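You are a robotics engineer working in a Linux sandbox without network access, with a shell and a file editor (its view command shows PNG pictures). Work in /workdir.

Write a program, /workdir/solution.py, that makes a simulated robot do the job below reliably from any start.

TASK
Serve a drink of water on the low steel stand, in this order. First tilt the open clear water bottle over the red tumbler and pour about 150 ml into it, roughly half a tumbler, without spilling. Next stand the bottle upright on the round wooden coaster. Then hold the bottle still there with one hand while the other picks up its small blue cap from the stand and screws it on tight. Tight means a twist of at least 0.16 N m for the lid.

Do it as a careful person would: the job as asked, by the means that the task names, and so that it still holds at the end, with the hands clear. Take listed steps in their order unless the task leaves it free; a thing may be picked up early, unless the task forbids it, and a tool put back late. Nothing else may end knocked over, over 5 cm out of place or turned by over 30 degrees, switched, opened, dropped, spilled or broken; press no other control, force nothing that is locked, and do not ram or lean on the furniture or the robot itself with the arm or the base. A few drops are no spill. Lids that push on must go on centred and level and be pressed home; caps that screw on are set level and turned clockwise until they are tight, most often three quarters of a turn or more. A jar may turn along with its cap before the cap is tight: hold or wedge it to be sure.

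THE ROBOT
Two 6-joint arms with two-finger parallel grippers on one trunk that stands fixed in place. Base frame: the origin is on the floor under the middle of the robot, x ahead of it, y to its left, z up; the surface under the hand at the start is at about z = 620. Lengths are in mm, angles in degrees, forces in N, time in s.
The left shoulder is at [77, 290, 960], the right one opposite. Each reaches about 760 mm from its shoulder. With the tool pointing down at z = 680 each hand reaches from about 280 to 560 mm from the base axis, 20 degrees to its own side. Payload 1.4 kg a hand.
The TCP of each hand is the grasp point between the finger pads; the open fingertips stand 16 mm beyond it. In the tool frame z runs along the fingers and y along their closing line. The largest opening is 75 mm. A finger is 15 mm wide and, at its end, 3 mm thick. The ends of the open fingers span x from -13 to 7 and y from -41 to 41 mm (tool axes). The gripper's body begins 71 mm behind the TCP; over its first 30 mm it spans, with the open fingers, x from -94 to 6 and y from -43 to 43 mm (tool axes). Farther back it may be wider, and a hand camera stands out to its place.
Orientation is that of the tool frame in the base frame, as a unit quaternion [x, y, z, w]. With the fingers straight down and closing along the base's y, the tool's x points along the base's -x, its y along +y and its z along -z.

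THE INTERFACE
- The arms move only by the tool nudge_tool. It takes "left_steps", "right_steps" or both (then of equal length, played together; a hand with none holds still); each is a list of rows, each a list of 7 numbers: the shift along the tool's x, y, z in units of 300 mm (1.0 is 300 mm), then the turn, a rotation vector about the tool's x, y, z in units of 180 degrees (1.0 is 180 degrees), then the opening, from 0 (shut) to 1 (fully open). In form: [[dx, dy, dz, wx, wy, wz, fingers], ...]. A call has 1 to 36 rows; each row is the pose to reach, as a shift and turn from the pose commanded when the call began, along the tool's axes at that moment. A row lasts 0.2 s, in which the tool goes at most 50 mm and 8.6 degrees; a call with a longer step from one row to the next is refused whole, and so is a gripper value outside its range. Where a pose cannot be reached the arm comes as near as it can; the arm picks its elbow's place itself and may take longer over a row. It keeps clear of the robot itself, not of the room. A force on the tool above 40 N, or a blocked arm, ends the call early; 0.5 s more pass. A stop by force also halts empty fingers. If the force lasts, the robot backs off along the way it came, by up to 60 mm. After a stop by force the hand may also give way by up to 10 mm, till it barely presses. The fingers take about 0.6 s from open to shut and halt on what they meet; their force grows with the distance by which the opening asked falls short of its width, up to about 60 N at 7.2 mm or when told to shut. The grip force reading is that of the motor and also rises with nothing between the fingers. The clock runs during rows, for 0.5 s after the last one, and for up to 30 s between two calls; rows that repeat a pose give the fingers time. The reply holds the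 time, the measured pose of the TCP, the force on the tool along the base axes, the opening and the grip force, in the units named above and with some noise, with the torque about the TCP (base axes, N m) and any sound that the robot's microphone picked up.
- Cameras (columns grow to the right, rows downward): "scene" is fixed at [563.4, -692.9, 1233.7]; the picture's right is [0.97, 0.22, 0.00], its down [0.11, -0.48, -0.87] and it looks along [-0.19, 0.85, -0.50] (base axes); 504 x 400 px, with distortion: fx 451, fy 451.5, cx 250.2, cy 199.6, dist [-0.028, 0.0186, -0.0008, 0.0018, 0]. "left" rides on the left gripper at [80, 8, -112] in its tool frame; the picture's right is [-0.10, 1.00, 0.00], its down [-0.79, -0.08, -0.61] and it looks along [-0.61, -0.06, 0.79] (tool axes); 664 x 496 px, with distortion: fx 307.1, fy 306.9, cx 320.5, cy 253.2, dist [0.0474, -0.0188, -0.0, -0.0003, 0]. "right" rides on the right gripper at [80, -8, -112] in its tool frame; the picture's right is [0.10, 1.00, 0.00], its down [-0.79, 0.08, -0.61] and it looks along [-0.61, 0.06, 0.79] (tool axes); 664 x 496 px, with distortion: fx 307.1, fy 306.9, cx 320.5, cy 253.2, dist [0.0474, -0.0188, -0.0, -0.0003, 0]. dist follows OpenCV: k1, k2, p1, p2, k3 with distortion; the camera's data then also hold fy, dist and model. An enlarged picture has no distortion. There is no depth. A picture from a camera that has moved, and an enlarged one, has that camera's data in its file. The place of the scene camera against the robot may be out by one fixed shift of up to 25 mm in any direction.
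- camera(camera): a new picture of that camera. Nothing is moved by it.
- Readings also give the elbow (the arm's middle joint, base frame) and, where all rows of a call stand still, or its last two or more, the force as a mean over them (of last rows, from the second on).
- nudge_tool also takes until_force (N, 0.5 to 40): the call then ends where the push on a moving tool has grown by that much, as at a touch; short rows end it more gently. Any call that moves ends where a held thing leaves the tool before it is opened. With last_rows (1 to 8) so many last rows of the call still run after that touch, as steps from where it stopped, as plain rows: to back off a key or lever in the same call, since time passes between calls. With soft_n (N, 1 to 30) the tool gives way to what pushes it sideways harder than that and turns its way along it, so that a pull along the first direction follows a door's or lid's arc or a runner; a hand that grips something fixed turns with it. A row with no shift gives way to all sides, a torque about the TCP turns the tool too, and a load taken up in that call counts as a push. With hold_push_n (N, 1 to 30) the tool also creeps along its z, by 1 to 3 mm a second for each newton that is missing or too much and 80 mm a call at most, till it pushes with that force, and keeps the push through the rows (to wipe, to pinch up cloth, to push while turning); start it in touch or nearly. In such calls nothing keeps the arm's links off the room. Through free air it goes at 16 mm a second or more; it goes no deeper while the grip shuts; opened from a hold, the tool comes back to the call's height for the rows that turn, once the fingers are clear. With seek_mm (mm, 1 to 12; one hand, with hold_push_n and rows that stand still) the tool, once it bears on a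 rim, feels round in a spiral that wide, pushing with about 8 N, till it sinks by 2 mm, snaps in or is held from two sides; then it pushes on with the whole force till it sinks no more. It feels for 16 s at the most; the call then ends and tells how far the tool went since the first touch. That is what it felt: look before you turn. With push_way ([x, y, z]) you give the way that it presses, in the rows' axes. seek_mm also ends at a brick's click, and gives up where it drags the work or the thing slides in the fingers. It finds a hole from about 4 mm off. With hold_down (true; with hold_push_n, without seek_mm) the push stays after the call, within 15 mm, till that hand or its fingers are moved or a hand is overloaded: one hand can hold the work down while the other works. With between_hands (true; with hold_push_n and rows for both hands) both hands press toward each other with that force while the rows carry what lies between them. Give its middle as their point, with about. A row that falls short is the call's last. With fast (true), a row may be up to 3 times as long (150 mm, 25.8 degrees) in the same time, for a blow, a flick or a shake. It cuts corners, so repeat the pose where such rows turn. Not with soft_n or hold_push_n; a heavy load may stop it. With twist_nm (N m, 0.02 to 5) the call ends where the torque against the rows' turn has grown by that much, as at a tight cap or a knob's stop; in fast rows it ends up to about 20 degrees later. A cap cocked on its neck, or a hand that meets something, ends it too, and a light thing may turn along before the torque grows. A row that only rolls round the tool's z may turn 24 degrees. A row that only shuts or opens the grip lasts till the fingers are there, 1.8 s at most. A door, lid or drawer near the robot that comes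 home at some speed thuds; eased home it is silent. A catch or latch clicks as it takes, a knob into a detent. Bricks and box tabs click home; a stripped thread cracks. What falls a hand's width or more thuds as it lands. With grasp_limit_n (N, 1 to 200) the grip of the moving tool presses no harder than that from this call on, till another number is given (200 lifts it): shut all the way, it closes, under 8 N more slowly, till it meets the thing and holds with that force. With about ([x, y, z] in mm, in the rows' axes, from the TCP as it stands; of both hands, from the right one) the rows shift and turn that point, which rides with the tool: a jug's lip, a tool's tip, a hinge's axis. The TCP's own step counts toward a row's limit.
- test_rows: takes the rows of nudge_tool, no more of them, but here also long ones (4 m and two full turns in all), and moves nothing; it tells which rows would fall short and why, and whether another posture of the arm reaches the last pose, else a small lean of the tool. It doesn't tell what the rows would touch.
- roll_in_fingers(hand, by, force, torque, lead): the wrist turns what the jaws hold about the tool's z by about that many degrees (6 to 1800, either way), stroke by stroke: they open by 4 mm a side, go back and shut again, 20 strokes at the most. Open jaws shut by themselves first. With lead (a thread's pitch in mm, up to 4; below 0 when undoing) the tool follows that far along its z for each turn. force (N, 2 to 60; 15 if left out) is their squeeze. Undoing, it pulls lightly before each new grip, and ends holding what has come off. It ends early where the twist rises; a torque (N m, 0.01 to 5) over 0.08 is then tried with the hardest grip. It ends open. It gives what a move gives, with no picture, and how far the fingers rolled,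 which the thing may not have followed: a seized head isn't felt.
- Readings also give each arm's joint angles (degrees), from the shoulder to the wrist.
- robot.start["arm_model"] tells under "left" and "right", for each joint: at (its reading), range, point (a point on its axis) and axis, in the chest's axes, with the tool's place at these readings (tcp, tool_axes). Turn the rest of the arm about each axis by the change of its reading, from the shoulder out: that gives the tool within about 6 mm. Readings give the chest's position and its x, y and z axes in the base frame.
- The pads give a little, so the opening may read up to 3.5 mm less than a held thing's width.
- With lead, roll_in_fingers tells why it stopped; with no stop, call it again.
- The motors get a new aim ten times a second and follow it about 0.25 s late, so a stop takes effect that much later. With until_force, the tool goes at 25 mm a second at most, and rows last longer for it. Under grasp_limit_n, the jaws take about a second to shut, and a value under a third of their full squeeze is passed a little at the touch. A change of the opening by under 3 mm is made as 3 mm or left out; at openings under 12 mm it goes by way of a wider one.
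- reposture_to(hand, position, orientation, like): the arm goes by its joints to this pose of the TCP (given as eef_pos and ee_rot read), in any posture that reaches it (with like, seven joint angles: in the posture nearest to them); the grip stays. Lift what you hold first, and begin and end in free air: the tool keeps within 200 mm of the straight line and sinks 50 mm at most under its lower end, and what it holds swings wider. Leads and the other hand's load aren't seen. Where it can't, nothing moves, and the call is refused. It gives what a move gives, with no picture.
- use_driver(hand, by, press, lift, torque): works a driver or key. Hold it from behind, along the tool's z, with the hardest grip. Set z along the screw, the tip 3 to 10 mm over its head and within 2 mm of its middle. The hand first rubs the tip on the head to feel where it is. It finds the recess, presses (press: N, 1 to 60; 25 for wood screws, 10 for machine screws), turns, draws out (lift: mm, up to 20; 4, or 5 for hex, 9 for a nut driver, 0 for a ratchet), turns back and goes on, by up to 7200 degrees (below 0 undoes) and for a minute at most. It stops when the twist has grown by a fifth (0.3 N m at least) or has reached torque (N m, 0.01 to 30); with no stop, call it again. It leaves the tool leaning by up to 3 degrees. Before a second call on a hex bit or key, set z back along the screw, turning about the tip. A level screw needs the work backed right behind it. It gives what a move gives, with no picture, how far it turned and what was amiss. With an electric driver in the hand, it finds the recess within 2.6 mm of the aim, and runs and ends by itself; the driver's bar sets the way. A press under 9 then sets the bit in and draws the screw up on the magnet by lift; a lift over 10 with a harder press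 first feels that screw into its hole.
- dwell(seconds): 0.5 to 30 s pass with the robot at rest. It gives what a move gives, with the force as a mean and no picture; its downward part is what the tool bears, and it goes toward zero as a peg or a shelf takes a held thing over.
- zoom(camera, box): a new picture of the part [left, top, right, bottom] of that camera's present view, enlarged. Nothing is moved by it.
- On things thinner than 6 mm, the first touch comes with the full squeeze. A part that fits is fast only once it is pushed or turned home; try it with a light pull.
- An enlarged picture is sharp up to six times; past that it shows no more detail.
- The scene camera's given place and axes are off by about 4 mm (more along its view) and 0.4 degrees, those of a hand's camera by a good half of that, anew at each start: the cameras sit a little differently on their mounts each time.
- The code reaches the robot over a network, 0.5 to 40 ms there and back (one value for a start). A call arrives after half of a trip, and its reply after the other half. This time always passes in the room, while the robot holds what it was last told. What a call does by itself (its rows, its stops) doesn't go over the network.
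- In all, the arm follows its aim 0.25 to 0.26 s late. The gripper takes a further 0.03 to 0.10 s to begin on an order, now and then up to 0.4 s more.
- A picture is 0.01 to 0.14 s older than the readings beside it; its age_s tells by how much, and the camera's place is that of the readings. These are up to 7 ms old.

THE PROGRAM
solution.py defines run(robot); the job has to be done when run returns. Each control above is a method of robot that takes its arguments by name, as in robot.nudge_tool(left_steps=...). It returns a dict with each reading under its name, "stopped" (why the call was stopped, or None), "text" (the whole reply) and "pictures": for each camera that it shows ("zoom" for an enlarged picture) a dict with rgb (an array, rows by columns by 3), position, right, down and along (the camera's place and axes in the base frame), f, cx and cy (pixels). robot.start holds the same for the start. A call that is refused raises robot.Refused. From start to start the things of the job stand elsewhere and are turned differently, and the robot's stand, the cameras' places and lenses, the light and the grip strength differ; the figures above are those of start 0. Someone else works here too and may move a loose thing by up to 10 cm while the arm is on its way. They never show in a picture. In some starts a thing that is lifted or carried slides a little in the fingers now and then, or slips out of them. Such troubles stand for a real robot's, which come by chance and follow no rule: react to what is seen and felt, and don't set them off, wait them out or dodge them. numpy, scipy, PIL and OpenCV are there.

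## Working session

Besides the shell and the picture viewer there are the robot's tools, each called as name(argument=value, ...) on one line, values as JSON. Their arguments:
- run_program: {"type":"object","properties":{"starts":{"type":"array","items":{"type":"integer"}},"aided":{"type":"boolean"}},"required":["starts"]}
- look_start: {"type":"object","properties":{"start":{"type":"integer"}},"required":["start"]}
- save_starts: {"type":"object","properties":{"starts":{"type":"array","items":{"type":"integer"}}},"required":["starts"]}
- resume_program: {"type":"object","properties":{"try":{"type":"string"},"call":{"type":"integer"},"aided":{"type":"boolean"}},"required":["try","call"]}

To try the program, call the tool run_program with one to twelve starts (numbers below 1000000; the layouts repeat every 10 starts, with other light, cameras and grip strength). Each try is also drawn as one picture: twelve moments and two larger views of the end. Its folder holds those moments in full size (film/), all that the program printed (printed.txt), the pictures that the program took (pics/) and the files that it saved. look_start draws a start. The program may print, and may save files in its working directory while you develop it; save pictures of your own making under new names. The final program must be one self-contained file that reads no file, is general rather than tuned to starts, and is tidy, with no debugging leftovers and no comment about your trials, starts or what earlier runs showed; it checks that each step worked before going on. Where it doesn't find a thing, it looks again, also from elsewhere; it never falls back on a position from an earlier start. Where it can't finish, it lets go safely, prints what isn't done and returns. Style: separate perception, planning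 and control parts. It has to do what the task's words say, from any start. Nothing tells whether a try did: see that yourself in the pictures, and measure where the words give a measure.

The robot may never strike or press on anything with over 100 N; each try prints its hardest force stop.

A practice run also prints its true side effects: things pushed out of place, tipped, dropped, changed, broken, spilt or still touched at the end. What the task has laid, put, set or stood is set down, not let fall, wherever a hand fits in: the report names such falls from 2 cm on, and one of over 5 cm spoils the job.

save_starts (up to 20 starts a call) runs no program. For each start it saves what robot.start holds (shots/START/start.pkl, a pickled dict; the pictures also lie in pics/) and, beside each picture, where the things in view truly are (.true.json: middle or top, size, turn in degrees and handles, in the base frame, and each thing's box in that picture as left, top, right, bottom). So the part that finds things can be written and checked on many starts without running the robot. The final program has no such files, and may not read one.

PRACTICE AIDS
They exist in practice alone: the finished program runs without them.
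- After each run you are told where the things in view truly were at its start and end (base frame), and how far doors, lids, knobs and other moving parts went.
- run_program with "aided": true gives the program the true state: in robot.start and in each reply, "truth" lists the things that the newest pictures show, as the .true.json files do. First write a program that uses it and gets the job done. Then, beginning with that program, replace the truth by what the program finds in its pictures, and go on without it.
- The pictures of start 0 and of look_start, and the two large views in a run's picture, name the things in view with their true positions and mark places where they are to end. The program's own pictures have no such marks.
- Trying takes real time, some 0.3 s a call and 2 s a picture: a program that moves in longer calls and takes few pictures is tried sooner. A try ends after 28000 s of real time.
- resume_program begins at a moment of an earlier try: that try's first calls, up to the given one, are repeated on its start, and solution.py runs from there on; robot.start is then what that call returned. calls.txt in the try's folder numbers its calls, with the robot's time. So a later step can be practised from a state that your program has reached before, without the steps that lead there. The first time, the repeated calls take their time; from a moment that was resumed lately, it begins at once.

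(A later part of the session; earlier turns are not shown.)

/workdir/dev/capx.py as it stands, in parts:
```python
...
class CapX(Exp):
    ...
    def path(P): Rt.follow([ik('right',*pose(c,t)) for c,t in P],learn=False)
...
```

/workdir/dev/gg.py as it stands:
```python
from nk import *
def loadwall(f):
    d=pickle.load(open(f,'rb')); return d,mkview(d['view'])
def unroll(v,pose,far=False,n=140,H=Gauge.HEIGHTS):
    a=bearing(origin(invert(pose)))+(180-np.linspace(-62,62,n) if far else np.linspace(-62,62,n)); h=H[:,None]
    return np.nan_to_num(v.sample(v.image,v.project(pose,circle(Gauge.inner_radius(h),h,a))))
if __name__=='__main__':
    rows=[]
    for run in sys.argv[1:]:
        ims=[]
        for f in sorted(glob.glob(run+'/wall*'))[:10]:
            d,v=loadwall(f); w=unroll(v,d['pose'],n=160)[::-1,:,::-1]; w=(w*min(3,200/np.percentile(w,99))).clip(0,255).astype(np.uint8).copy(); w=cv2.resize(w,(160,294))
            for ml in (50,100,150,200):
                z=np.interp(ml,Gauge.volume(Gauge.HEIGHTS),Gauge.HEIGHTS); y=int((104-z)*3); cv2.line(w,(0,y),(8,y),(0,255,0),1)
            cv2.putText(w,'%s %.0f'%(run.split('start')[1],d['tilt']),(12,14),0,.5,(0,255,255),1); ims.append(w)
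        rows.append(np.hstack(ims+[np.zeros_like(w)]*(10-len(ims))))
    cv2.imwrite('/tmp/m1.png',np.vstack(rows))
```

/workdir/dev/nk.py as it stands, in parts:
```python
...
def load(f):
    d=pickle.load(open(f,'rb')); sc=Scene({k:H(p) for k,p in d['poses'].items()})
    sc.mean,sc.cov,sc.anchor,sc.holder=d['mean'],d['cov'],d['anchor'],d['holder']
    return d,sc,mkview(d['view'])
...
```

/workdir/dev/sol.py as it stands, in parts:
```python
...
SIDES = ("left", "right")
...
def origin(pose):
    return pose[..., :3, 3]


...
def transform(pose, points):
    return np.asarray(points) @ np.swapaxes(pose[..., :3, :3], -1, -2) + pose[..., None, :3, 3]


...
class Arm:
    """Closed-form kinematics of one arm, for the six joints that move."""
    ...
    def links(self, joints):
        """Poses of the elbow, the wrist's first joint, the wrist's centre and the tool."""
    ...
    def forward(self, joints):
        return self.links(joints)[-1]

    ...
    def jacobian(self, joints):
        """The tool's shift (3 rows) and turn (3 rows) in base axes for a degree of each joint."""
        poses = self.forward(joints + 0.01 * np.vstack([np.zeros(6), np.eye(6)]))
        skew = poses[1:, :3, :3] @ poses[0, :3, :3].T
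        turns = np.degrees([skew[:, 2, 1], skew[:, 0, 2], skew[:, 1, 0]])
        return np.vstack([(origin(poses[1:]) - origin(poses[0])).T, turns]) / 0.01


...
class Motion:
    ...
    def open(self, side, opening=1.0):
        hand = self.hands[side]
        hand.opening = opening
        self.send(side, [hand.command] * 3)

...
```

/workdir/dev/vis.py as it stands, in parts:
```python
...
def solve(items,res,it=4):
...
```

View /workdir/runs/034_start14/film.png

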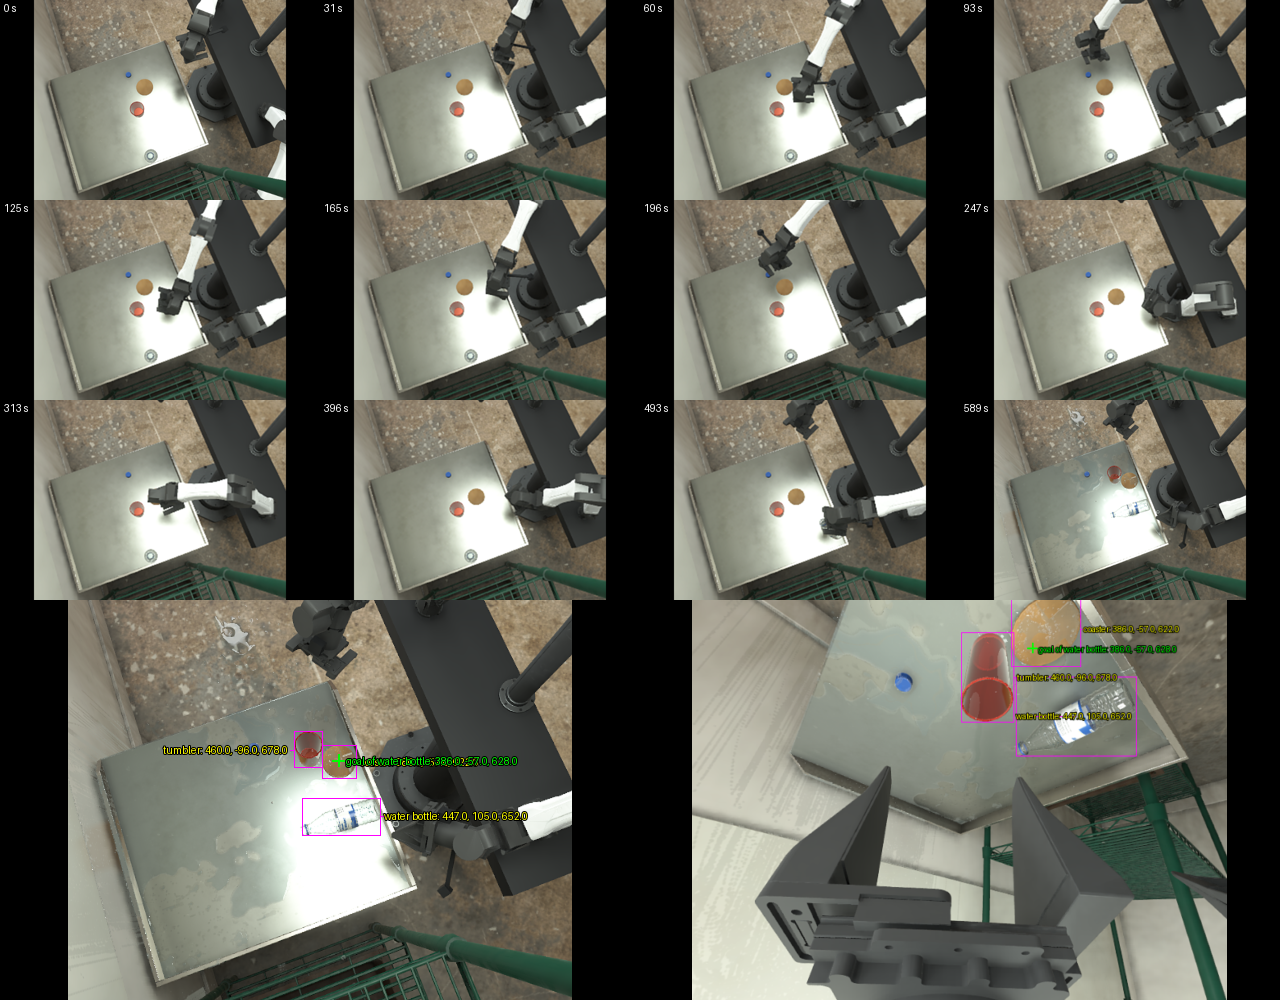

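```bash
cd /workdir && cat > dev/id_fit.py <<'E'
import sys,pickle,glob; sys.path.insert(0,'/workdir/dev')
from sol import *
np.set_printoptions(precision=1,suppress=True,linewidth=200)
if __name__=='__main__':
  D=pickle.load(open(sys.argv[1]+'/data.pkl','rb'))
  for d in D[:int(sys.argv[2])]:
    print(d['side'][0],'L' if d['held'] is not None else ' ',len(d['seen']),d['joints'].round(),d['err'],np.sqrt(np.diag(d['cov'])))
E
python3 dev/id_fit.py runs/034_start3 62
```

```text
r   2 [ 42.  34. 141. -35. 118. -65.] [  6.  -14.8  -6.8  -2.6   2.1  -0.9] [1.9 1.5 4.3 0.9 0.5 0.9]
r   1 [ 23.  44.  70.  66.  87. -22.] [  4.9 -13.5   6.7  -1.3   3.4  -1.2] [7.2 5.1 3.8 1.4 1.3 3.3]
r   3 [   3.   72.   54.   51.   52. -102.] [-2.5 -1.9 -3.1 -3.   0.9  3. ] [0.7 0.6 0.8 0.2 0.2 0.1]
r   1 [ 39.  65.  48.  52. 116. -96.] [ 1.  -5.2 12.7 -4.4  2.8  1.4] [8.7 8.9 3.9 2.1 2.4 3.5]
r   2 [ 66.  62.  77.  48. 134.  32.] [  9.8 -14.2   2.4   2.5   2.   -1.4] [1.  1.2 1.3 0.3 0.3 0.4]
r   3 [ 51.  58. 108. -31. 124. 100.] [  8.4 -10.  -13.8   3.1  -1.3  -1.8] [0.5 0.5 0.2 0.1 0.1 0.1]
r   1 [  8.  36.  95.  42.  78. -62.] [ 5.  -2.4 -8.1 -3.5  1.3 -0.9] [8.5 3.1 4.4 1.  0.9 2.6]
r   2 [ 13.  21. 133.   4.  78. -36.] [-0.4 -8.9 -5.2 -1.7  3.6  1.6] [1.2 1.6 2.8 0.4 0.4 0.3]
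r   3 [ 43.  49.  74.  45. 102.  55.] [  5.  -11.7  -4.    4.4   1.7   0.3] [0.5 0.6 0.4 0.2 0.1 0.1]
r   3 [40. 64. 43. 75. 97. 68.] [  1.1 -11.   -2.7   3.6  -0.1   0.5] [1.1 0.8 0.4 0.3 0.2 0.1]
r   3 [ 24.  23. 119.   8.  91. -98.] [  5.9 -10.1  -9.2  -4.5  -0.4   0.4] [1.4 1.3 1.4 0.3 0.4 0.2]
r   3 [10. 35. 99. 51. 55.  2.] [ 3.7 -4.4  6.6  1.5  3.8  2.8] [1.5 1.9 1.7 0.4 0.3 0.2]
r   3 [ 47.  43. 106.   7. 115. -63.] [  9.3 -16.   -2.   -3.7   2.4  -1.1] [0.7 0.9 0.8 0.2 0.3 0.1]
r   2 [  6.  47. 102.  16.  59. -63.] [-3.9 -4.1 -4.3 -1.8  2.4  2.9] [2.  0.7 1.  0.5 0.4 0.3]
r   2 [  3.  50. 102.   9.  58. -84.] [-3.5 -2.  -2.5 -2.8  2.8  2.8] [2.3 1.1 1.6 0.6 0.5 0.3]
r   1 [18. 35. 85. 63. 72. -7.] [-7.5 -8.3  5.2  1.5  2.1  2.4] [6.7 5.5 3.8 1.3 1.4 3.2]
r   2 [  0.  53.  75.  58.  58. -60.] [-4.  -2.  -0.4 -1.5  1.4  2.6] [3.1 1.2 1.8 0.5 0.6 0.3]
r   2 [25. 53. 98.  7. 71. 14.] [ -0.4 -10.5  -3.8   3.    2.3   2.5] [0.6 0.4 0.4 0.3 0.4 0.2]
r   2 [  9.  32. 107.  35.  66. -16.] [ 0.2 -5.  -0.6 -0.3  4.2  2.2] [1.2 1.5 2.5 0.6 0.3 0.1]
r   3 [36. 49. 85. 37. 86. 44.] [  3.4 -11.1  -1.5   3.9   2.    1.5] [0.6 0.6 0.7 0.2 0.3 0.1]
r   3 [  4.  16. 149.  -8.  42.  18.] [ 2.1 -2.6 -4.7  1.6  2.3  3.5] [1.  1.  1.9 0.3 0.2 0.1]
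r   2 [ 14.  29. 104.  34.  78. -47.] [-7.3 -8.9 -6.6 -1.1  1.9  2.3] [2.9 1.6 2.3 0.5 0.7 0.3]
r   2 [ 47.  45.  67.  63. 117. -37.] [ 13.  -21.3   7.7  -3.1   2.2  -0.9] [4.7 8.4 1.4 0.7 1.6 0.8]
r   2 [  24.   56.   61.   43.   80. -102.] [ -1.2 -10.5 -10.   -3.8   0.1   1.5] [1.1 2.2 0.9 0.4 0.5 0.2]
r   3 [ 50.  67.  56.  49. 118.  74.] [  6.1 -14.2  -4.9   4.   -0.1  -0.8] [0.4 0.4 0.3 0.1 0.1 0.1]
r   2 [ 36.  60.  57.  61. 100.   6.] [  2.2 -11.2   4.4   0.8   4.3   0.2] [2.2 5.1 0.8 1.1 1.3 0.3]
r   2 [ 27.  34. 106.  23.  79.  23.] [ 0.8 -7.5 -0.5  3.1  4.   1.5] [0.9 1.6 1.  0.5 0.2 0.1]
r   3 [ 29.  36.  96.  28. 101. -99.] [ 6.2 -9.1 -6.8 -4.4 -0.4 -0.4] [1.3 1.7 1.3 0.3 0.4 0.2]
r   2 [ 26.  41. 106.   7.  98. -86.] [ 3.8 -9.3 -2.6 -4.7  1.  -0.5] [1.8 1.5 2.4 0.6 0.6 0.2]
r   3 [29. 42. 96. 28. 72. 52.] [ 3.6 -7.8 -3.9  4.3  1.2  2.6] [1.  1.1 1.  0.4 0.2 0.2]
r   2 [ 35.  35. 132. -17.  96. -14.] [  1.3 -14.3  -6.3  -0.1   3.6   0.7] [0.7 1.  1.6 0.3 0.5 0.4]
r   3 [48. 32. 85. 47. 94. 73.] [  5.7 -11.5  -7.5   4.4  -0.5   0.9] [1.7 1.4 0.7 0.4 0.2 0.2]
r   3 [   7.   73.   39.   64.   62. -103.] [-5.4 -3.9 -5.8 -3.3  0.2  2.5] [0.8 0.6 1.2 0.2 0.3 0.1]
r   2 [  7.  63.  56.  61.  65. -71.] [-4.4 -6.7 -2.  -2.3  1.8  2.6] [2.  1.3 1.4 0.5 0.5 0.3]
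r   2 [ 19.   8. 119.  36.  65.  38.] [ 1.1 -9.7 -1.1  2.5  2.4  2.6] [2.9 5.3 4.1 1.2 0.6 0.3]
r   3 [  3.  38. 114.   8.  58. -92.] [-0.6 -2.7 -7.3 -3.2  1.   2.6] [1.  0.7 0.9 0.2 0.3 0.1]
r   3 [ 45.  52. 121. -40. 104.  88.] [  9.  -11.2 -13.7   4.1  -1.   -0.2] [0.5 0.6 0.3 0.2 0.2 0.1]
r   2 [ 49.  51. 119. -37. 108.  74.] [  7.4 -12.1 -15.    4.3  -0.2  -0.5] [0.4 0.5 0.5 0.2 0.3 0.1]
r   3 [ 20.  42.  72.  51.  90. -86.] [ 0.7 -6.7 -6.4 -4.1  0.9  0.5] [1.9 2.1 1.8 0.3 0.6 0.2]
r   2 [ 54.  50.  85.  51. 134. -11.] [  8.7 -18.6   4.3  -0.3   1.7  -0.6] [2.1 5.4 2.1 0.6 1.2 1. ]
r   1 [  9.  65.  82.  24.  46. -14.] [ 0.7 -3.4 -0.7 -0.1  3.4  2.6] [3.6 2.8 1.1 0.9 2.1 2.3]
r   2 [32. 52. 53. 71. 76. 51.] [  7.8 -11.8   3.2   3.5   2.8   2.1] [3.6 7.8 3.  1.7 0.6 0.4]
r   2 [  2.  47.  95.  39.  54. -45.] [-3.4 -3.  -1.8 -1.2  1.6  2.9] [2.4 1.1 1.8 0.4 0.7 0.2]
r   3 [  9.  19. 138. -10.  74. -45.] [ 0.2 -8.1 -8.2 -2.3  3.4  1.9] [1.2 1.1 1.2 0.3 0.2 0.2]
r   2 [27. 59. 53. 68. 84. -3.] [  2.8 -20.2   4.2  -1.3   3.1   1.3] [3.1 4.8 1.3 0.9 1.3 0.3]
l   3 [ 55.  67.  47.  78. 121.  37.] [ 2.7  3.5 -2.9  1.8  0.7  3.2] [0.8 0.9 1.  0.3 0.2 0.1]
l   3 [31. 31. 92. 42. 77. 63.] [-1.3  5.8 -1.7  1.4  1.1  3.8] [1.5 1.5 1.8 0.4 0.3 0.1]
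l   3 [ 52.  49.  82.  43. 115.  49.] [0.8 6.8 0.2 1.5 1.3 3.4] [0.5 0.7 0.6 0.2 0.1 0.1]
l   3 [ 50.  57.  82.  26. 123. -17.] [ 1.4  2.  -1.8  2.1 -0.9  3.5] [0.6 0.7 0.9 0.2 0.2 0.2]
l   2 [37. 79. 39. 63. 99. 27.] [ 2.   2.6 -0.9  1.9  0.4  3.9] [0.7 0.6 0.3 0.2 0.4 0.2]
l   2 [  4.  27. 137. -10.  60. -19.] [ 0.6  5.8  0.9  2.  -1.   3.5] [2.4 2.8 3.3 0.4 0.4 0.4]
l   2 [ 27.  33.  92.  46.  91. -24.] [ 2.7  6.6 -4.5  2.6 -1.8  3.1] [2.7 2.4 4.7 0.6 0.7 0.5]
l   3 [ 33.  32. 152. -54.  69.  81.] [-2.4  7.2 -1.9  1.1  0.8  4. ] [0.7 1.2 1.7 0.3 0.2 0.1]
l   3 [ 23.  13. 144. -20.  91. -51.] [ 0.4 -0.5  1.1  1.2 -1.4  4. ] [0.7 0.6 0.4 0.1 0.1 0.1]
l   3 [27. 72. 40. 67. 70. 30.] [ 1.7  3.5  0.2  1.4 -0.2  3.8] [0.9 1.  0.7 0.3 0.3 0.2]
l   3 [ 40.  43.  61.  75. 119. -52.] [-1.9 -0.2 -7.6  1.3 -1.1  2.9] [4.4 1.9 1.5 0.5 0.3 0.4]
l   3 [ 38.  42.  87.  40. 108. -47.] [ 0.7 -1.8 -3.1  1.4 -1.2  3.5] [2.5 1.3 1.9 0.5 0.3 0.4]
l   2 [ 49.  23. 143. -21. 125. -17.] [ 1.2  2.8 -1.8  1.2 -0.6  4.2] [0.9 0.9 1.  0.3 0.3 0.2]
l   3 [ 20.  20. 102.  53.  72.  29.] [-2.1  0.3 -5.1  2.  -0.5  3.7] [2.3 2.1 2.7 0.3 0.4 0.2]
l   3 [ 52.  56. 109. -15. 146. -27.] [ 3.7  2.5 -1.3  1.8 -0.4  3.9] [0.4 0.6 0.3 0.1 0.1 0.1]
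l   2 [31. 39. 86. 48. 80. 38.] [-1.4  4.8 -3.8  2.  -0.   3.7] [1.7 3.3 2.9 0.9 0.4 0.2]
l   3 [ 60.  36.  99.  35. 111.  77.] [-0.3  6.8 -0.   0.8  1.3  3.7] [0.8 1.2 1.8 0.3 0.2 0.1]
```

```bash
cd /workdir && cat > dev/id_fit.py <<'E'
import sys,pickle,glob; sys.path.insert(0,'/workdir/dev')
from sol import *
np.set_printoptions(precision=1,suppress=True,linewidth=200)
def load(run,side,loaded=None,minseen=2):
    D=pickle.load(open(run+'/data.pkl','rb'))
    return [d for d in D if d['side']==side and len(d['seen'])>=minseen and (loaded is None or (d['held'] is not None)==loaded)]
def jac(d):
    arm=Arm(d['side']); J=arm.jacobian(d['joints']); R=arm.forward(d['joints'])[:3,:3]
    return np.vstack([J[:3],R.T@J[3:]]),R,arm
def torques(d,arm,J):
    # unit gravity torques for point masses at elbow, wrist, centre, tool body, tcp (N m per N)
    q=d['joints']; Q=q+0.01*np.vstack([np.zeros(6),np.eye(6)]); L=arm.links(Q)
    pts=[origin(L[0]),origin(L[1]),origin(L[2]),transform(L[3],[(-30,0,-110)])[:,0],origin(L[3])]
    return [-np.degrees((p[1:,2]-p[0,2])/0.01)/1000 for p in pts]
def design(d,terms):
    J,R,arm=jac(d); cols={}; q=d['joints']
    for i in range(6): cols['off%d'%(i+1)]=(J[:,i],4)
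    cam=origin(d['mount'])
    for i in range(3):
        cols['mt%d'%i]=(np.r_[R[:,i],0,0,0],3 if 'tool' not in terms else 15)
        e=np.eye(3)[i]; cols['mr%d'%i]=(np.r_[R@np.cross(np.radians(e),-cam),e],0.3 if 'tool' not in terms else 4)
    if 'base' in terms:
        p=origin(arm.forward(q))-arm.base
        for i in range(3):
            e=np.eye(3)[i]; cols['bt%d'%i]=(np.r_[e,0,0,0],8); cols['br%d'%i]=(np.r_[np.cross(np.radians(e),p),R.T@e],1)
    T=torques(d,arm,J); tau=6*T[0]+8*T[1]+4*T[2]+8*T[3]
    if 'grav' in terms:
        for i in range(1,6): cols['g%d'%(i+1)]=(J[:,i]*tau[i],1 if i<3 else 3)
    if 'gain' in terms:
        for i in range(6): cols['k%d'%(i+1)]=(J[:,i]*(q[i]-(30,45,90,30,90,0)[i])/100,2)
    if 'dir' in terms:
        for i in range(6): cols['d%d'%(i+1)]=(J[:,i]*np.sign(q[i]-d['prev'][i]),1)
    if 'sgn' in terms:
        for i in range(3,6): cols['s%d'%(i+1)]=(J[:,i]*np.tanh(tau[i]/0.05),1)
    if 'load' in terms:
        for i in range(1,6): cols['L%d'%(i+1)]=(J[:,i]*5*T[4][i]*(d['held'] is not None),2)
    return cols
def fit(D,terms,show=True):
    C=[design(d,terms) for d in D]; names=list(C[0]); sig=np.array([C[0][n][1] for n in names])
    A=[np.array([c[n][0] for n in names]).T for c in C]
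    W=[np.linalg.inv(d['cov']+np.diag([.7,.7,.7,.12,.12,.12])**2) for d in D]; w=np.ones(len(D))
    for it in range(8):
        H=np.diag(1/sig**2)+sum(k*a.T@m@a for k,a,m in zip(w,A,W)); x=np.linalg.solve(H,sum(k*a.T@m@d['err'] for k,a,m,d in zip(w,A,W,D)))
        r=[d['err']-a@x for d,a in zip(D,A)]; chi=np.array([v@m@v for v,m in zip(r,W)]); w=1/(1+chi/12)
    good=[i for i,d in enumerate(D) if len(d['seen'])>=3] or range(len(D))
    print(terms,'n',len(D),'med chi %.1f'%np.median(chi),'mad',(1.48*np.median(np.abs(np.array(r)[good]),0)).round(2).tolist())
    if show: print('    ',' '.join('%s=%.1f(%.1f)'%(n,v,s) for n,v,s in zip(names,x,np.sqrt(np.diag(np.linalg.inv(H))))))
    return np.array(r),chi
if __name__=='__main__':
  for run in sys.argv[1:]:
    for side in SIDES:
        D=load(run,side,False)
        if len(D)<12: continue
        print(run,side)
        for terms in ([],['tool'],['base'],['grav'],['gain'],['dir'],['sgn'],['tool','base','grav','gain','dir','sgn']): fit(D,terms,show=len(terms)!=1)
E
python3 dev/id_fit.py runs/034_start3 runs/034_start8 runs/034_start14
```

```text
runs/034_start3 left
[] n 17 med chi 5.8 mad [1.42, 0.58, 1.72, 0.22, 0.29, 0.2]
     off1=-0.7(0.1) off2=-0.3(0.1) off3=1.0(0.2) off4=-0.8(0.1) off5=-1.7(0.1) off6=-4.3(0.3) mt0=-2.0(0.5) mr0=0.4(0.1) mt1=1.1(0.8) mr1=-0.3(0.1) mt2=0.6(0.6) mr2=-0.0(0.3)
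['tool'] n 17 med chi 5.7 mad [1.41, 0.49, 1.68, 0.2, 0.33, 0.21]
['base'] n 17 med chi 6.1 mad [1.31, 0.77, 1.48, 0.11, 0.27, 0.16]
['grav'] n 17 med chi 5.3 mad [1.18, 0.63, 1.7, 0.2, 0.36, 0.13]
['gain'] n 17 med chi 4.7 mad [1.06, 0.87, 1.74, 0.16, 0.36, 0.17]
['dir'] n 17 med chi 3.9 mad [1.14, 1.03, 1.35, 0.19, 0.26, 0.17]
['sgn'] n 17 med chi 5.3 mad [1.08, 0.54, 1.51, 0.19, 0.3, 0.12]
['tool', 'base', 'grav', 'gain', 'dir', 'sgn'] n 17 med chi 2.6 mad [0.79, 0.91, 0.98, 0.13, 0.32, 0.2]
     off1=-0.6(1.0) off2=0.2(1.2) off3=1.4(0.7) off4=-1.1(0.4) off5=-1.7(0.1) off6=-2.5(2.6) mt0=-1.8(0.9) mr0=0.5(0.1) mt1=5.3(5.7) mr1=0.0(0.2) mt2=-1.7(1.5) mr2=1.7(2.6) bt0=0.1(1.6) br0=-0.2(0.3) bt1=0.0(1.4) br1=-0.6(0.4) bt2=-3.3(2.4) br2=0.0(1.0) g2=-0.0(0.1) g3=-0.1(0.1) g4=1.0(0.6) g5=1.9(1.2) g6=-0.7(2.6) k1=0.1(0.5) k2=-0.3(0.8) k3=-1.1(0.5) k4=0.3(0.7) k5=0.6(0.7) k6=-0.1(0.2) d1=-0.2(0.0) d2=-0.0(0.1) d3=0.0(0.1) d4=0.1(0.1) d5=-0.0(0.1) d6=-0.0(0.1) s4=0.1(0.1) s5=0.0(0.1) s6=-0.1(0.2)
runs/034_start3 right
[] n 40 med chi 28.9 mad [4.26, 3.46, 2.65, 0.85, 0.58, 0.22]
     off1=-0.7(0.0) off2=0.9(0.1) off3=-2.2(0.1) off4=4.9(0.1) off5=0.9(0.1) off6=0.1(0.3) mt0=-3.4(0.4) mr0=0.1(0.1) mt1=-1.6(0.8) mr1=0.2(0.1) mt2=4.6(0.6) mr2=0.0(0.3)
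['tool'] n 40 med chi 29.0 mad [4.25, 3.41, 2.64, 0.86, 0.6, 0.22]
['base'] n 40 med chi 10.1 mad [1.62, 1.25, 1.26, 0.31, 0.51, 0.36]
['grav'] n 40 med chi 25.6 mad [4.04, 3.59, 3.19, 0.96, 0.71, 0.22]
['gain'] n 40 med chi 19.3 mad [2.32, 2.96, 3.2, 0.79, 0.73, 0.29]
['dir'] n 40 med chi 25.4 mad [3.34, 2.47, 2.45, 0.88, 0.6, 0.26]
['sgn'] n 40 med chi 26.5 mad [4.94, 3.79, 2.66, 0.76, 0.67, 0.28]
['tool', 'base', 'grav', 'gain', 'dir', 'sgn'] n 40 med chi 4.5 mad [1.42, 1.43, 1.31, 0.31, 0.34, 0.09]
     off1=0.0(1.0) off2=0.0(0.9) off3=-0.3(0.5) off4=3.5(0.3) off5=0.8(0.1) off6=0.2(2.6) mt0=1.8(0.6) mr0=0.1(0.1) mt1=2.0(5.6) mr1=0.2(0.1) mt2=-0.8(1.2) mr2=0.8(2.6) bt0=12.7(1.2) br0=-0.0(0.2) bt1=-0.1(1.1) br1=-0.9(0.2) bt2=2.5(2.1) br2=0.0(1.0) g2=0.2(0.1) g3=-0.1(0.1) g4=1.0(0.3) g5=1.0(1.1) g6=0.7(2.5) k1=-0.6(0.4) k2=-1.6(0.7) k3=0.2(0.4) k4=0.8(0.5) k5=0.1(0.7) k6=0.1(0.2) d1=-0.2(0.0) d2=-0.0(0.0) d3=0.0(0.0) d4=0.0(0.0) d5=-0.0(0.0) d6=-0.0(0.0) s4=0.1(0.1) s5=0.1(0.1) s6=-0.2(0.2)
runs/034_start8 right
[] n 31 med chi 18.6 mad [4.39, 3.0, 2.29, 0.69, 0.27, 0.38]
     off1=-0.1(0.1) off2=0.5(0.2) off3=-1.6(0.2) off4=4.1(0.2) off5=1.8(0.1) off6=-2.8(0.3) mt0=-8.1(0.6) mr0=0.1(0.1) mt1=-1.1(0.9) mr1=0.5(0.1) mt2=10.0(0.8) mr2=0.0(0.3)
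['tool'] n 31 med chi 19.5 mad [4.44, 2.86, 2.12, 0.7, 0.32, 0.4]
['base'] n 31 med chi 6.9 mad [1.67, 1.52, 2.01, 0.49, 0.46, 0.31]
['grav'] n 31 med chi 11.4 mad [2.8, 2.46, 2.68, 0.6, 0.29, 0.32]
['gain'] n 31 med chi 10.4 mad [2.31, 1.82, 1.75, 0.72, 0.41, 0.26]
['dir'] n 31 med chi 10.0 mad [3.73, 2.47, 2.19, 0.83, 0.3, 0.34]
['sgn'] n 31 med chi 14.0 mad [3.58, 2.85, 2.06, 0.64, 0.28, 0.3]
['tool', 'base', 'grav', 'gain', 'dir', 'sgn'] n 31 med chi 4.1 mad [1.5, 0.98, 1.54, 0.34, 0.29, 0.14]
     off1=0.4(1.0) off2=1.0(1.5) off3=-0.4(0.7) off4=2.9(0.5) off5=1.4(0.1) off6=-1.5(2.6) mt0=-3.1(0.9) mr0=0.3(0.1) mt1=-0.3(5.7) mr1=0.5(0.2) mt2=8.9(2.0) mr2=-0.5(2.6) bt0=10.5(2.4) br0=-0.1(0.3) bt1=3.4(2.0) br1=-0.7(0.4) bt2=5.1(3.1) br2=0.0(1.0) g2=-0.0(0.1) g3=0.0(0.1) g4=1.1(0.4) g5=0.9(1.3) g6=-0.5(2.9) k1=0.2(0.5) k2=-0.1(1.4) k3=0.1(0.5) k4=0.4(0.7) k5=0.1(1.1) k6=0.2(0.2) d1=-0.2(0.0) d2=-0.0(0.0) d3=0.0(0.0) d4=0.0(0.0) d5=-0.0(0.0) d6=-0.0(0.0) s4=0.1(0.1) s5=0.2(0.1) s6=-0.1(0.2)
runs/034_start14 left
[] n 33 med chi 24.7 mad [4.15, 3.08, 3.08, 0.68, 1.21, 0.37]
     off1=-2.1(0.1) off2=0.5(0.2) off3=-0.6(0.2) off4=4.1(0.2) off5=-2.6(0.1) off6=4.7(0.3) mt0=-4.0(0.5) mr0=-0.0(0.1) mt1=2.4(0.8) mr1=-0.0(0.1) mt2=8.7(0.8) mr2=-0.1(0.3)
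['tool'] n 33 med chi 23.9 mad [4.02, 3.44, 3.38, 0.71, 1.26, 0.39]
['base'] n 33 med chi 5.2 mad [1.27, 1.39, 1.24, 0.17, 0.25, 0.27]
['grav'] n 33 med chi 22.8 mad [4.49, 3.11, 3.17, 0.75, 1.21, 0.31]
['gain'] n 33 med chi 22.2 mad [3.68, 2.81, 3.03, 0.51, 1.15, 0.29]
['dir'] n 33 med chi 20.6 mad [3.81, 3.22, 3.24, 0.69, 1.21, 0.34]
['sgn'] n 33 med chi 23.9 mad [4.18, 3.08, 3.22, 0.71, 1.21, 0.28]
['tool', 'base', 'grav', 'gain', 'dir', 'sgn'] n 33 med chi 3.2 mad [1.33, 1.03, 0.95, 0.22, 0.19, 0.24]
     off1=-0.0(1.0) off2=-0.1(1.1) off3=0.4(0.6) off4=3.6(0.4) off5=-2.5(0.1) off6=3.9(2.6) mt0=-0.1(0.7) mr0=0.1(0.1) mt1=-6.1(5.7) mr1=-0.2(0.1) mt2=3.9(1.3) mr2=-2.7(2.6) bt0=17.4(2.0) br0=0.1(0.2) bt1=12.6(1.4) br1=-0.7(0.4) bt2=-1.1(2.3) br2=0.0(1.0) g2=0.1(0.1) g3=-0.0(0.1) g4=0.2(0.5) g5=0.3(1.1) g6=0.5(2.4) k1=0.4(0.4) k2=-0.5(0.9) k3=0.3(0.4) k4=0.3(0.5) k5=-0.2(0.7) k6=0.3(0.2) d1=-0.1(0.0) d2=-0.0(0.0) d3=-0.0(0.0) d4=-0.0(0.1) d5=0.0(0.0) d6=-0.0(0.0) s4=0.2(0.1) s5=0.1(0.1) s6=0.2(0.2)
runs/034_start14 right
[] n 42 med chi 15.8 mad [2.42, 1.31, 2.24, 0.35, 0.39, 0.34]
     off1=0.8(0.0) off2=-1.2(0.1) off3=2.4(0.1) off4=-3.3(0.1) off5=1.6(0.1) off6=2.1(0.3) mt0=3.2(0.4) mr0=0.4(0.1) mt1=0.1(0.8) mr1=-0.6(0.1) mt2=-1.5(0.6) mr2=0.0(0.3)
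['tool'] n 42 med chi 16.0 mad [2.29, 1.34, 2.3, 0.34, 0.35, 0.35]
['base'] n 42 med chi 7.8 mad [1.65, 1.58, 2.17, 0.35, 0.36, 0.33]
['grav'] n 42 med chi 10.5 mad [2.27, 1.43, 2.43, 0.43, 0.47, 0.37]
['gain'] n 42 med chi 9.5 mad [1.81, 1.66, 1.96, 0.32, 0.45, 0.31]
['dir'] n 42 med chi 12.7 mad [2.58, 0.86, 2.4, 0.33, 0.41, 0.43]
['sgn'] n 42 med chi 15.0 mad [2.3, 1.39, 2.22, 0.4, 0.37, 0.35]
['tool', 'base', 'grav', 'gain', 'dir', 'sgn'] n 42 med chi 3.9 mad [1.52, 1.17, 1.84, 0.26, 0.37, 0.33]
     off1=0.3(1.0) off2=-0.8(0.9) off3=1.4(0.6) off4=-2.9(0.3) off5=1.5(0.1) off6=1.3(2.6) mt0=1.6(0.6) mr0=0.2(0.1) mt1=0.6(5.6) mr1=-0.3(0.1) mt2=0.7(1.3) mr2=0.8(2.6) bt0=-10.0(1.5) br0=-0.0(0.2) bt1=2.1(1.4) br1=-1.1(0.3) bt2=-0.6(2.3) br2=0.0(1.0) g2=0.1(0.1) g3=-0.1(0.1) g4=0.1(0.4) g5=-0.1(1.1) g6=0.1(2.6) k1=0.5(0.4) k2=-0.4(0.7) k3=-0.4(0.4) k4=-0.5(0.6) k5=-0.4(0.8) k6=0.3(0.2) d1=-0.1(0.0) d2=-0.0(0.0) d3=-0.0(0.0) d4=-0.0(0.0) d5=-0.0(0.0) d6=-0.0(0.0) s4=0.1(0.1) s5=0.1(0.1) s6=0.1(0.2)
```

```bash
cd /workdir && cat > dev/id2.py <<'E'
from id_fit import *
def fit2(D,terms):
    C=[design(d,terms) for d in D]; names=list(C[0]); sig=np.array([C[0][n][1] for n in names])
    for i,n in enumerate(names):
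        if n.startswith('bt'): sig[i]=20
    A=[np.array([c[n][0] for n in names]).T for c in C]
    W=[np.linalg.inv(d['cov']+np.diag([.7,.7,.7,.12,.12,.12])**2) for d in D]; w=np.ones(len(D))
    for it in range(8):
        H=np.diag(1/sig**2)+sum(k*a.T@m@a for k,a,m in zip(w,A,W)); x=np.linalg.solve(H,sum(k*a.T@m@d['err'] for k,a,m,d in zip(w,A,W,D)))
        r=[d['err']-a@x for d,a in zip(D,A)]; chi=np.array([v@m@v for v,m in zip(r,W)]); w=1/(1+chi/12)
    return names,x,np.array(r),chi
for run in sys.argv[1:]:
    st=pickle.load(open('shots/%s/start.pkl'%run.split('start')[1],'rb'))
    for side in SIDES:
        D=load(run,side,False)
        if len(D)<12: continue
        names,x,r,chi=fit2(D,['base','dir'])
        q0=np.array(st[side+'_joint angles'])[[0,1,3,4,5,6]]
        d=dict(D[0],joints=q0,prev=q0); c=design(d,['base','dir'])
        print(run,side,'chi %.1f'%np.median(chi),'err at start',sum(c[n][0]*v for n,v in zip(names,x) if not n.startswith('m')),' '.join('%s=%.1f'%(n,v) for n,v in zip(names,x)))
D=load('runs/034_start14','left',None)
print(len(D),sum(d['held'] is not None for d in D))
for t in (['base','dir'],['base','dir','load'],['base','dir','load','sgn','grav']): r,chi=fit(D,t)
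for d,v,c in zip(D,r,chi):
    if d['held'] is not None: print(len(d['seen']),d['joints'].round(),v,round(c))
E
cd /workdir && python3 dev/id2.py runs/034_start3 runs/034_start8 runs/034_start14
```

```text
runs/034_start3 left chi 3.9 err at start [-1.7  2.5 -2.3  1.6  0.6  3.6] off1=-0.7 off2=-0.3 off3=0.6 off4=-0.5 off5=-1.7 off6=-4.3 mt0=-2.1 mr0=0.5 mt1=1.3 mr1=-0.2 mt2=-0.2 mr2=-0.0 bt0=-0.9 br0=0.1 bt1=0.8 br1=0.1 bt2=-1.2 br2=0.0 d1=-0.1 d2=-0.0 d3=-0.0 d4=-0.0 d5=-0.0 d6=-0.0
runs/034_start3 right chi 6.0 err at start [ 3.8 -8.8 -0.8  3.4  2.6  0.9] off1=0.0 off2=0.4 off3=0.1 off4=3.6 off5=0.7 off6=0.9 mt0=0.9 mr0=0.1 mt1=0.4 mr1=-0.0 mt2=-1.4 mr2=-0.0 bt0=14.8 br0=-0.4 bt1=1.5 br1=-0.2 bt2=0.9 br2=-0.0 d1=-0.2 d2=-0.0 d3=0.0 d4=0.0 d5=-0.0 d6=0.1
runs/034_start8 right chi 5.7 err at start [ 4.5 -7.7 -3.5  4.   1.  -2.5] off1=0.3 off2=-0.4 off3=0.7 off4=3.1 off5=1.4 off6=-2.2 mt0=-3.2 mr0=0.3 mt1=0.7 mr1=0.3 mt2=3.0 mr2=-0.0 bt0=13.9 br0=-0.6 bt1=7.5 br1=-0.2 bt2=-2.0 br2=0.0 d1=-0.1 d2=-0.1 d3=-0.0 d4=-0.0 d5=-0.0 d6=-0.0
runs/034_start14 left chi 3.8 err at start [11.3 -8.5 -0.5  4.3  1.3 -6.6] off1=-0.0 off2=0.5 off3=0.3 off4=3.5 off5=-2.4 off6=6.6 mt0=-0.6 mr0=0.1 mt1=-0.3 mr1=-0.3 mt2=4.0 mr2=-0.0 bt0=17.6 br0=0.4 bt1=12.9 br1=-0.0 bt2=1.0 br2=0.0 d1=-0.1 d2=-0.0 d3=-0.0 d4=0.0 d5=0.0 d6=-0.0
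runs/034_start14 right chi 5.4 err at start [-2.6  8.7 -2.7 -0.  -3.2  1.7] off1=0.4 off2=0.4 off3=0.4 off4=-3.0 off5=1.5 off6=2.1 mt0=1.2 mr0=0.2 mt1=-1.1 mr1=-0.4 mt2=0.4 mr2=0.0 bt0=-11.7 br0=-0.4 bt1=1.0 br1=-0.6 bt2=3.0 br2=0.0 d1=-0.1 d2=-0.0 d3=-0.0 d4=-0.1 d5=-0.0 d6=-0.0
67 34
['base', 'dir'] n 67 med chi 2.6 mad [2.29, 1.25, 1.46, 0.26, 0.29, 0.36]
     off1=0.0(1.0) off2=1.0(0.3) off3=-0.2(0.2) off4=3.7(0.1) off5=-2.4(0.1) off6=6.7(0.3) mt0=-0.7(0.4) mr0=0.2(0.1) mt1=-0.1(0.7) mr1=-0.3(0.1) mt2=3.3(0.7) mr2=-0.0(0.3) bt0=15.9(0.9) br0=0.4(0.1) bt1=13.2(0.9) br1=-0.3(0.2) bt2=0.6(1.0) br2=-0.0(1.0) d1=-0.1(0.0) d2=-0.0(0.0) d3=-0.0(0.0) d4=0.0(0.0) d5=0.0(0.0) d6=-0.0(0.0)
['base', 'dir', 'load'] n 67 med chi 2.6 mad [1.88, 1.19, 1.8, 0.23, 0.37, 0.31]
     off1=-0.0(1.0) off2=0.8(0.3) off3=0.1(0.2) off4=3.6(0.1) off5=-2.4(0.1) off6=6.6(0.3) mt0=-0.7(0.4) mr0=0.1(0.1) mt1=-0.2(0.7) mr1=-0.3(0.1) mt2=3.6(0.8) mr2=-0.0(0.3) bt0=16.4(0.9) br0=0.4(0.1) bt1=12.8(0.9) br1=-0.2(0.2) bt2=0.4(1.2) br2=0.0(1.0) d1=-0.1(0.0) d2=-0.0(0.0) d3=-0.0(0.0) d4=0.0(0.0) d5=0.0(0.0) d6=-0.0(0.0) L2=-0.1(0.1) L3=-0.3(0.2) L4=1.1(0.6) L5=1.5(0.8) L6=0.3(1.8)
['base', 'dir', 'load', 'sgn', 'grav'] n 67 med chi 2.5 mad [1.44, 1.24, 1.84, 0.29, 0.33, 0.34]
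     off1=-0.0(1.0) off2=0.8(0.7) off3=-0.1(0.4) off4=3.5(0.2) off5=-2.4(0.1) off6=6.6(0.3) mt0=-0.4(0.5) mr0=0.2(0.1) mt1=-0.1(0.7) mr1=-0.1(0.1) mt2=2.6(1.0) mr2=-0.0(0.3) bt0=16.9(1.3) br0=0.2(0.2) bt1=12.3(1.1) br1=-0.7(0.3) bt2=-1.9(1.8) br2=-0.0(1.0) g2=0.0(0.0) g3=0.1(0.0) g4=0.2(0.2) g5=0.5(0.6) g6=0.2(2.4) d1=-0.1(0.0) d2=-0.0(0.0) d3=0.0(0.0) d4=0.0(0.0) d5=0.0(0.0) d6=0.0(0.0) s4=0.2(0.1) s5=0.1(0.1) s6=-0.0(0.2) L2=-0.1(0.1) L3=-0.3(0.2) L4=0.7(0.7) L5=1.0(0.8) L6=0.2(1.8)
2 [  5.  42.  72.  36.  66. -38.] [ 2.4 -1.6  2.7  0.8  1.  -0.4] 1
2 [-12. -44. 163.  -6.  50. -61.] [-1.6  7.3 13.8  1.2  0.3 -1. ] 7
2 [ 20.  35.  79.  36.  94. -25.] [ 1.3 -0.  -2.   1.   0.6 -0.3] 0
2 [ 33. -17. 127.  42. 119.  30.] [-8.5 -4.7 -2.7 -0.6 -0.6 -1.3] 4
2 [ 15.  12. 104.  35.  96. -15.] [-3.3 -1.8 -1.3 -0.3 -0.1  0.3] 1
3 [ 13.   9. 103.  65.  57. -65.] [ 1.5 -1.2 -1.5  0.3 -0.4 -0.2] 0
3 [ -5.  16. 102.  75.  43. -84.] [ 0.  -0.6 -0.7  0.7 -0.2 -0.2] 1
3 [ -4.  36.  82.  76.  45. -97.] [-0.8 -2.3 -2.2  0.7 -0.5 -0.2] 1
3 [  7.  38.  75.  24.  74. -82.] [-4.4 -0.1  1.2 -0.2  0.2 -0.9] 1
3 [ 14.  -4. 118.  31.  97. -16.] [-1.8 -1.2  1.6  0.1  0.5 -0.2] 0
2 [ 30.  -4. 103.  68. 118.   1.] [-3.3 -3.   1.5 -0.8 -0.   0.3] 1
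2 [ 32.  49.  54.  51.  97. -36.] [ 2.  -2.7 -0.4  0.9  0.7  0.2] 1
3 [  2.   7. 118.   9.  76. -29.] [-0.1  0.7  2.   0.6  0.8 -0.5] 0
2 [ 39.  38.  78.  41. 130.   4.] [-3.5  0.9  3.5  0.3 -0.3  0.2] 1
2 [ 30.  27.  79.  44. 103. -24.] [-2.4 -2.4 -1.6 -0.2  0.2  0.2] 1
3 [ -7. -26. 137.  13.  64. -59.] [-1.4  0.8  5.5  0.5  0.3 -0.7] 2
2 [ 28.  43.  60.  67. 109.   1.] [-1.4 -4.3  2.9 -0.6  0.2  0.2] 1
2 [ 54.  14. 114.  13. 131. -19.] [-6.8 -5.   2.7 -1.1 -0.2  0.6] 4
3 [ -0.   7. 120.  14.  73. -24.] [-0.8  0.7  1.3  0.3  0.6 -0.4] 0
2 [ 21.  22.  83.  33.  82. -80.] [ 1.6 -2.1  0.2  0.7 -0.5 -0.5] 1
3 [ 10.  24.  88.  63.  56. -69.] [ 1.5 -0.5 -1.6  0.8 -0.2 -0.1] 1
2 [ 12.  16. 111.  21.  49.  -4.] [-7.4 -3.5 -4.1 -0.  -1.4  0. ] 4
2 [ 42.  39.  62.  51. 127. -29.] [-7.5 -9.7  7.4 -2.1  0.9  0.9] 6
2 [  4. -18. 130.  27.  78. -22.] [-2.4 -1.2  2.1 -0.   0.1 -0.1] 0
2 [23. 31. 79. 58. 97. 39.] [-6.8 -5.8  1.6 -1.1 -1.1  0.3] 3
2 [  3. -12. 111.  43.  86. -11.] [-8.5  3.4 -2.1  0.1 -0.8 -0. ] 3
3 [ 11.  20.  83.  59. 109. -14.] [-0.2  1.2 -1.2  0.2  0.9  0. ] 0
2 [ 15.  18.  97.  31.  68. -43.] [ 2.  -1.5  2.7  0.4  0.3 -0.5] 1
3 [  7.  17.  94.  34.  73. -58.] [ 2.5  6.9 -9.3  0.9 -0.7 -1.1] 10
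3 [ 18.   1. 101.  43.  88. -32.] [ 1.   3.2 -3.1  0.4  0.4 -0.7] 2
3 [ 23.  -2. 119.  29.  94.  -3.] [-0.4 -0.5 -0.3 -0.1  0.5 -0.2] 0
2 [ 29.   9. 104.  17.  87. -48.] [-4.6 -3.9  2.1 -0.7  0.7  0.5] 2
2 [ -2.  26.  85.  30.  59. -53.] [ 1.4  8.6 -8.3  1.  -0.8 -1.3] 4
2 [  4. -30. 166. -22.  57. -70.] [-2.5  2.7 10.2  0.2 -0.3 -0.6] 5
```

```bash
cd /workdir && cat dev/dbg.py && ls runs/033_start14/neck* | sed 's/.*neck_//' | tr '\n' ' ' && python3 dev/nk.py runs/033_start3/neck_{158,208,239,261}.pkl runs/033_start8/neck_{153,202,236,250}.pkl $(ls runs/033_start14/neck* | sed -n '3p;6p;16p;20p')
```

```text
from sol import *
def draw(sc,view,names=None,scale=1,SHAPES=SHAPES):
    im=cv2.resize(view.image.clip(0,255).astype(np.uint8),None,fx=scale,fy=scale,interpolation=cv2.INTER_CUBIC).copy()
    for n in names or sc.anchor:
        if n not in sc.anchor: continue
        pose=sc.in_view(view,n)
        for part in SHAPES[n]:
            if view.shows(pose,part,40):
                for p in outline(view,pose,part,48)[1]: cv2.circle(im,tuple(int(x) for x in np.clip((p+.5)*scale,-9999,9999)),1,(0,255,0),-1)
    return im[...,::-1].copy()
170.pkl 174.pkl 180.pkl 186.pkl 190.pkl 196.pkl 202.pkl 206.pkl 209.pkl 216.pkl 221.pkl 224.pkl 231.pkl 236.pkl 238.pkl 241.pkl 248.pkl 253.pkl 256.pkl 263.pkl 271.pkl 274.pkl 277.pkl 282.pkl 290.pkl 292.pkl 295.pkl 303.pkl 306.pkl 309.pkl 317.pkl 319.pkl 322.pkl 330.pkl 333.pkl 336.pkl 343.pkl 346.pkl 349.pkl 357.pkl 360.pkl 363.pkl 371.pkl 374.pkl 382.pkl 384.pkl 387.pkl 395.pkl 398.pkl 401.pkl 406.pkl 410.pkl 416.pkl 424.pkl 427.pkl 430.pkl 433.pkl 438.pkl 
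```

View /tmp/m1.png

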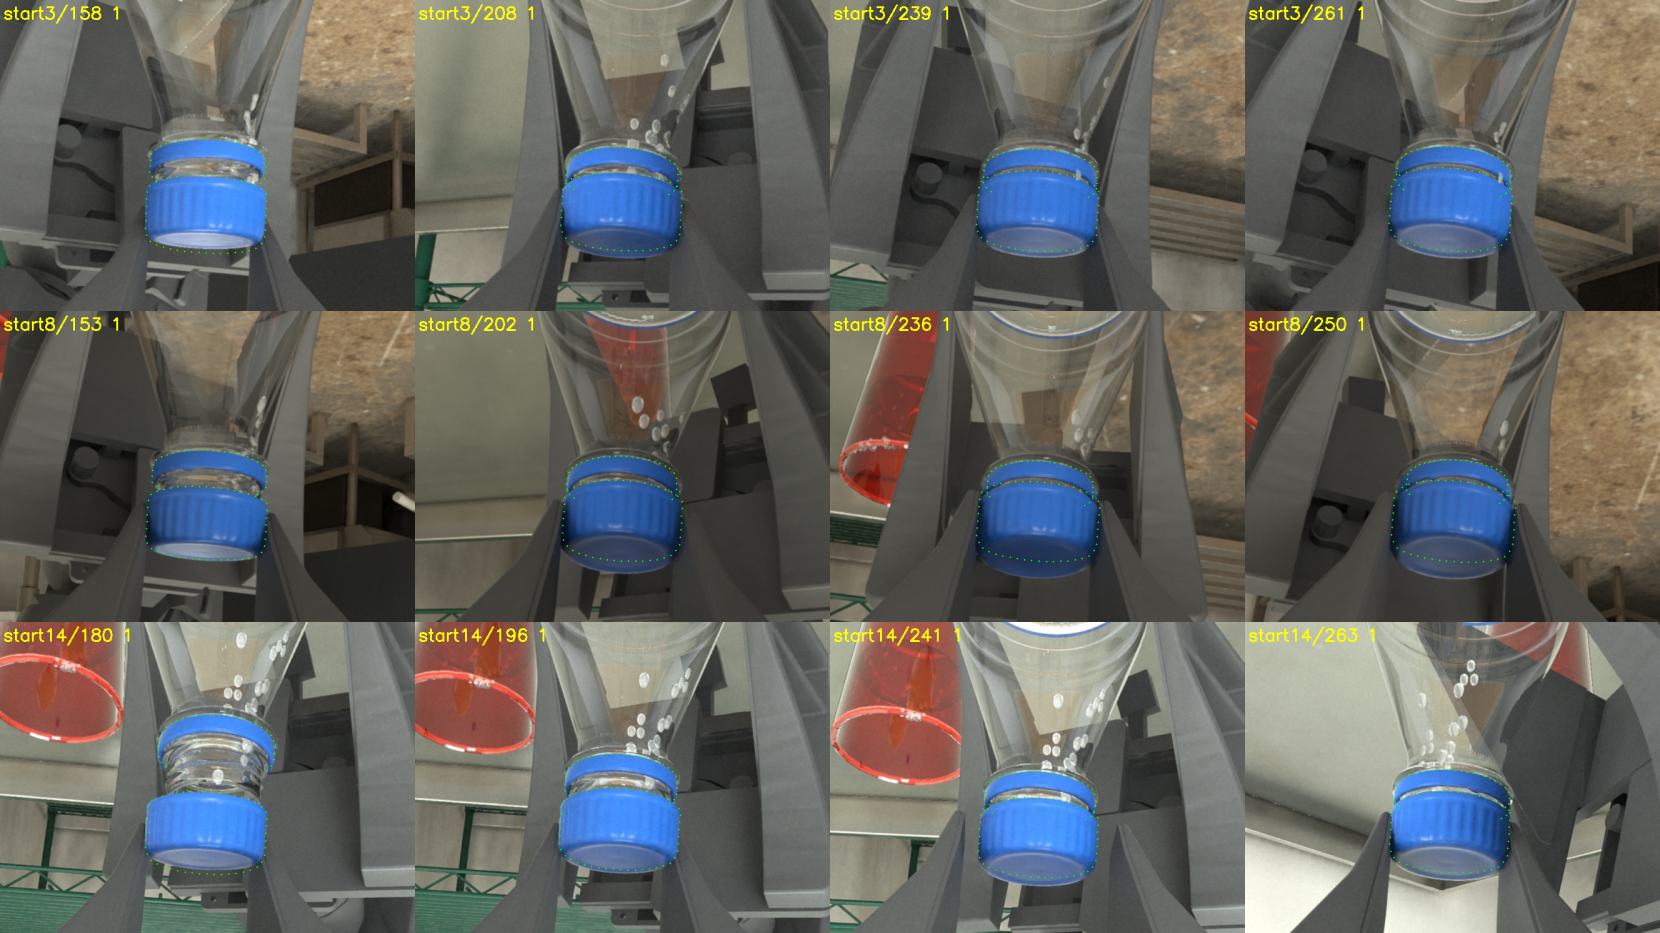

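```bash
cd /workdir && python3 dev/gg.py runs/033_start19 runs/033_start16 runs/033_start12 runs/033_start14
```

```text
(no output)
```

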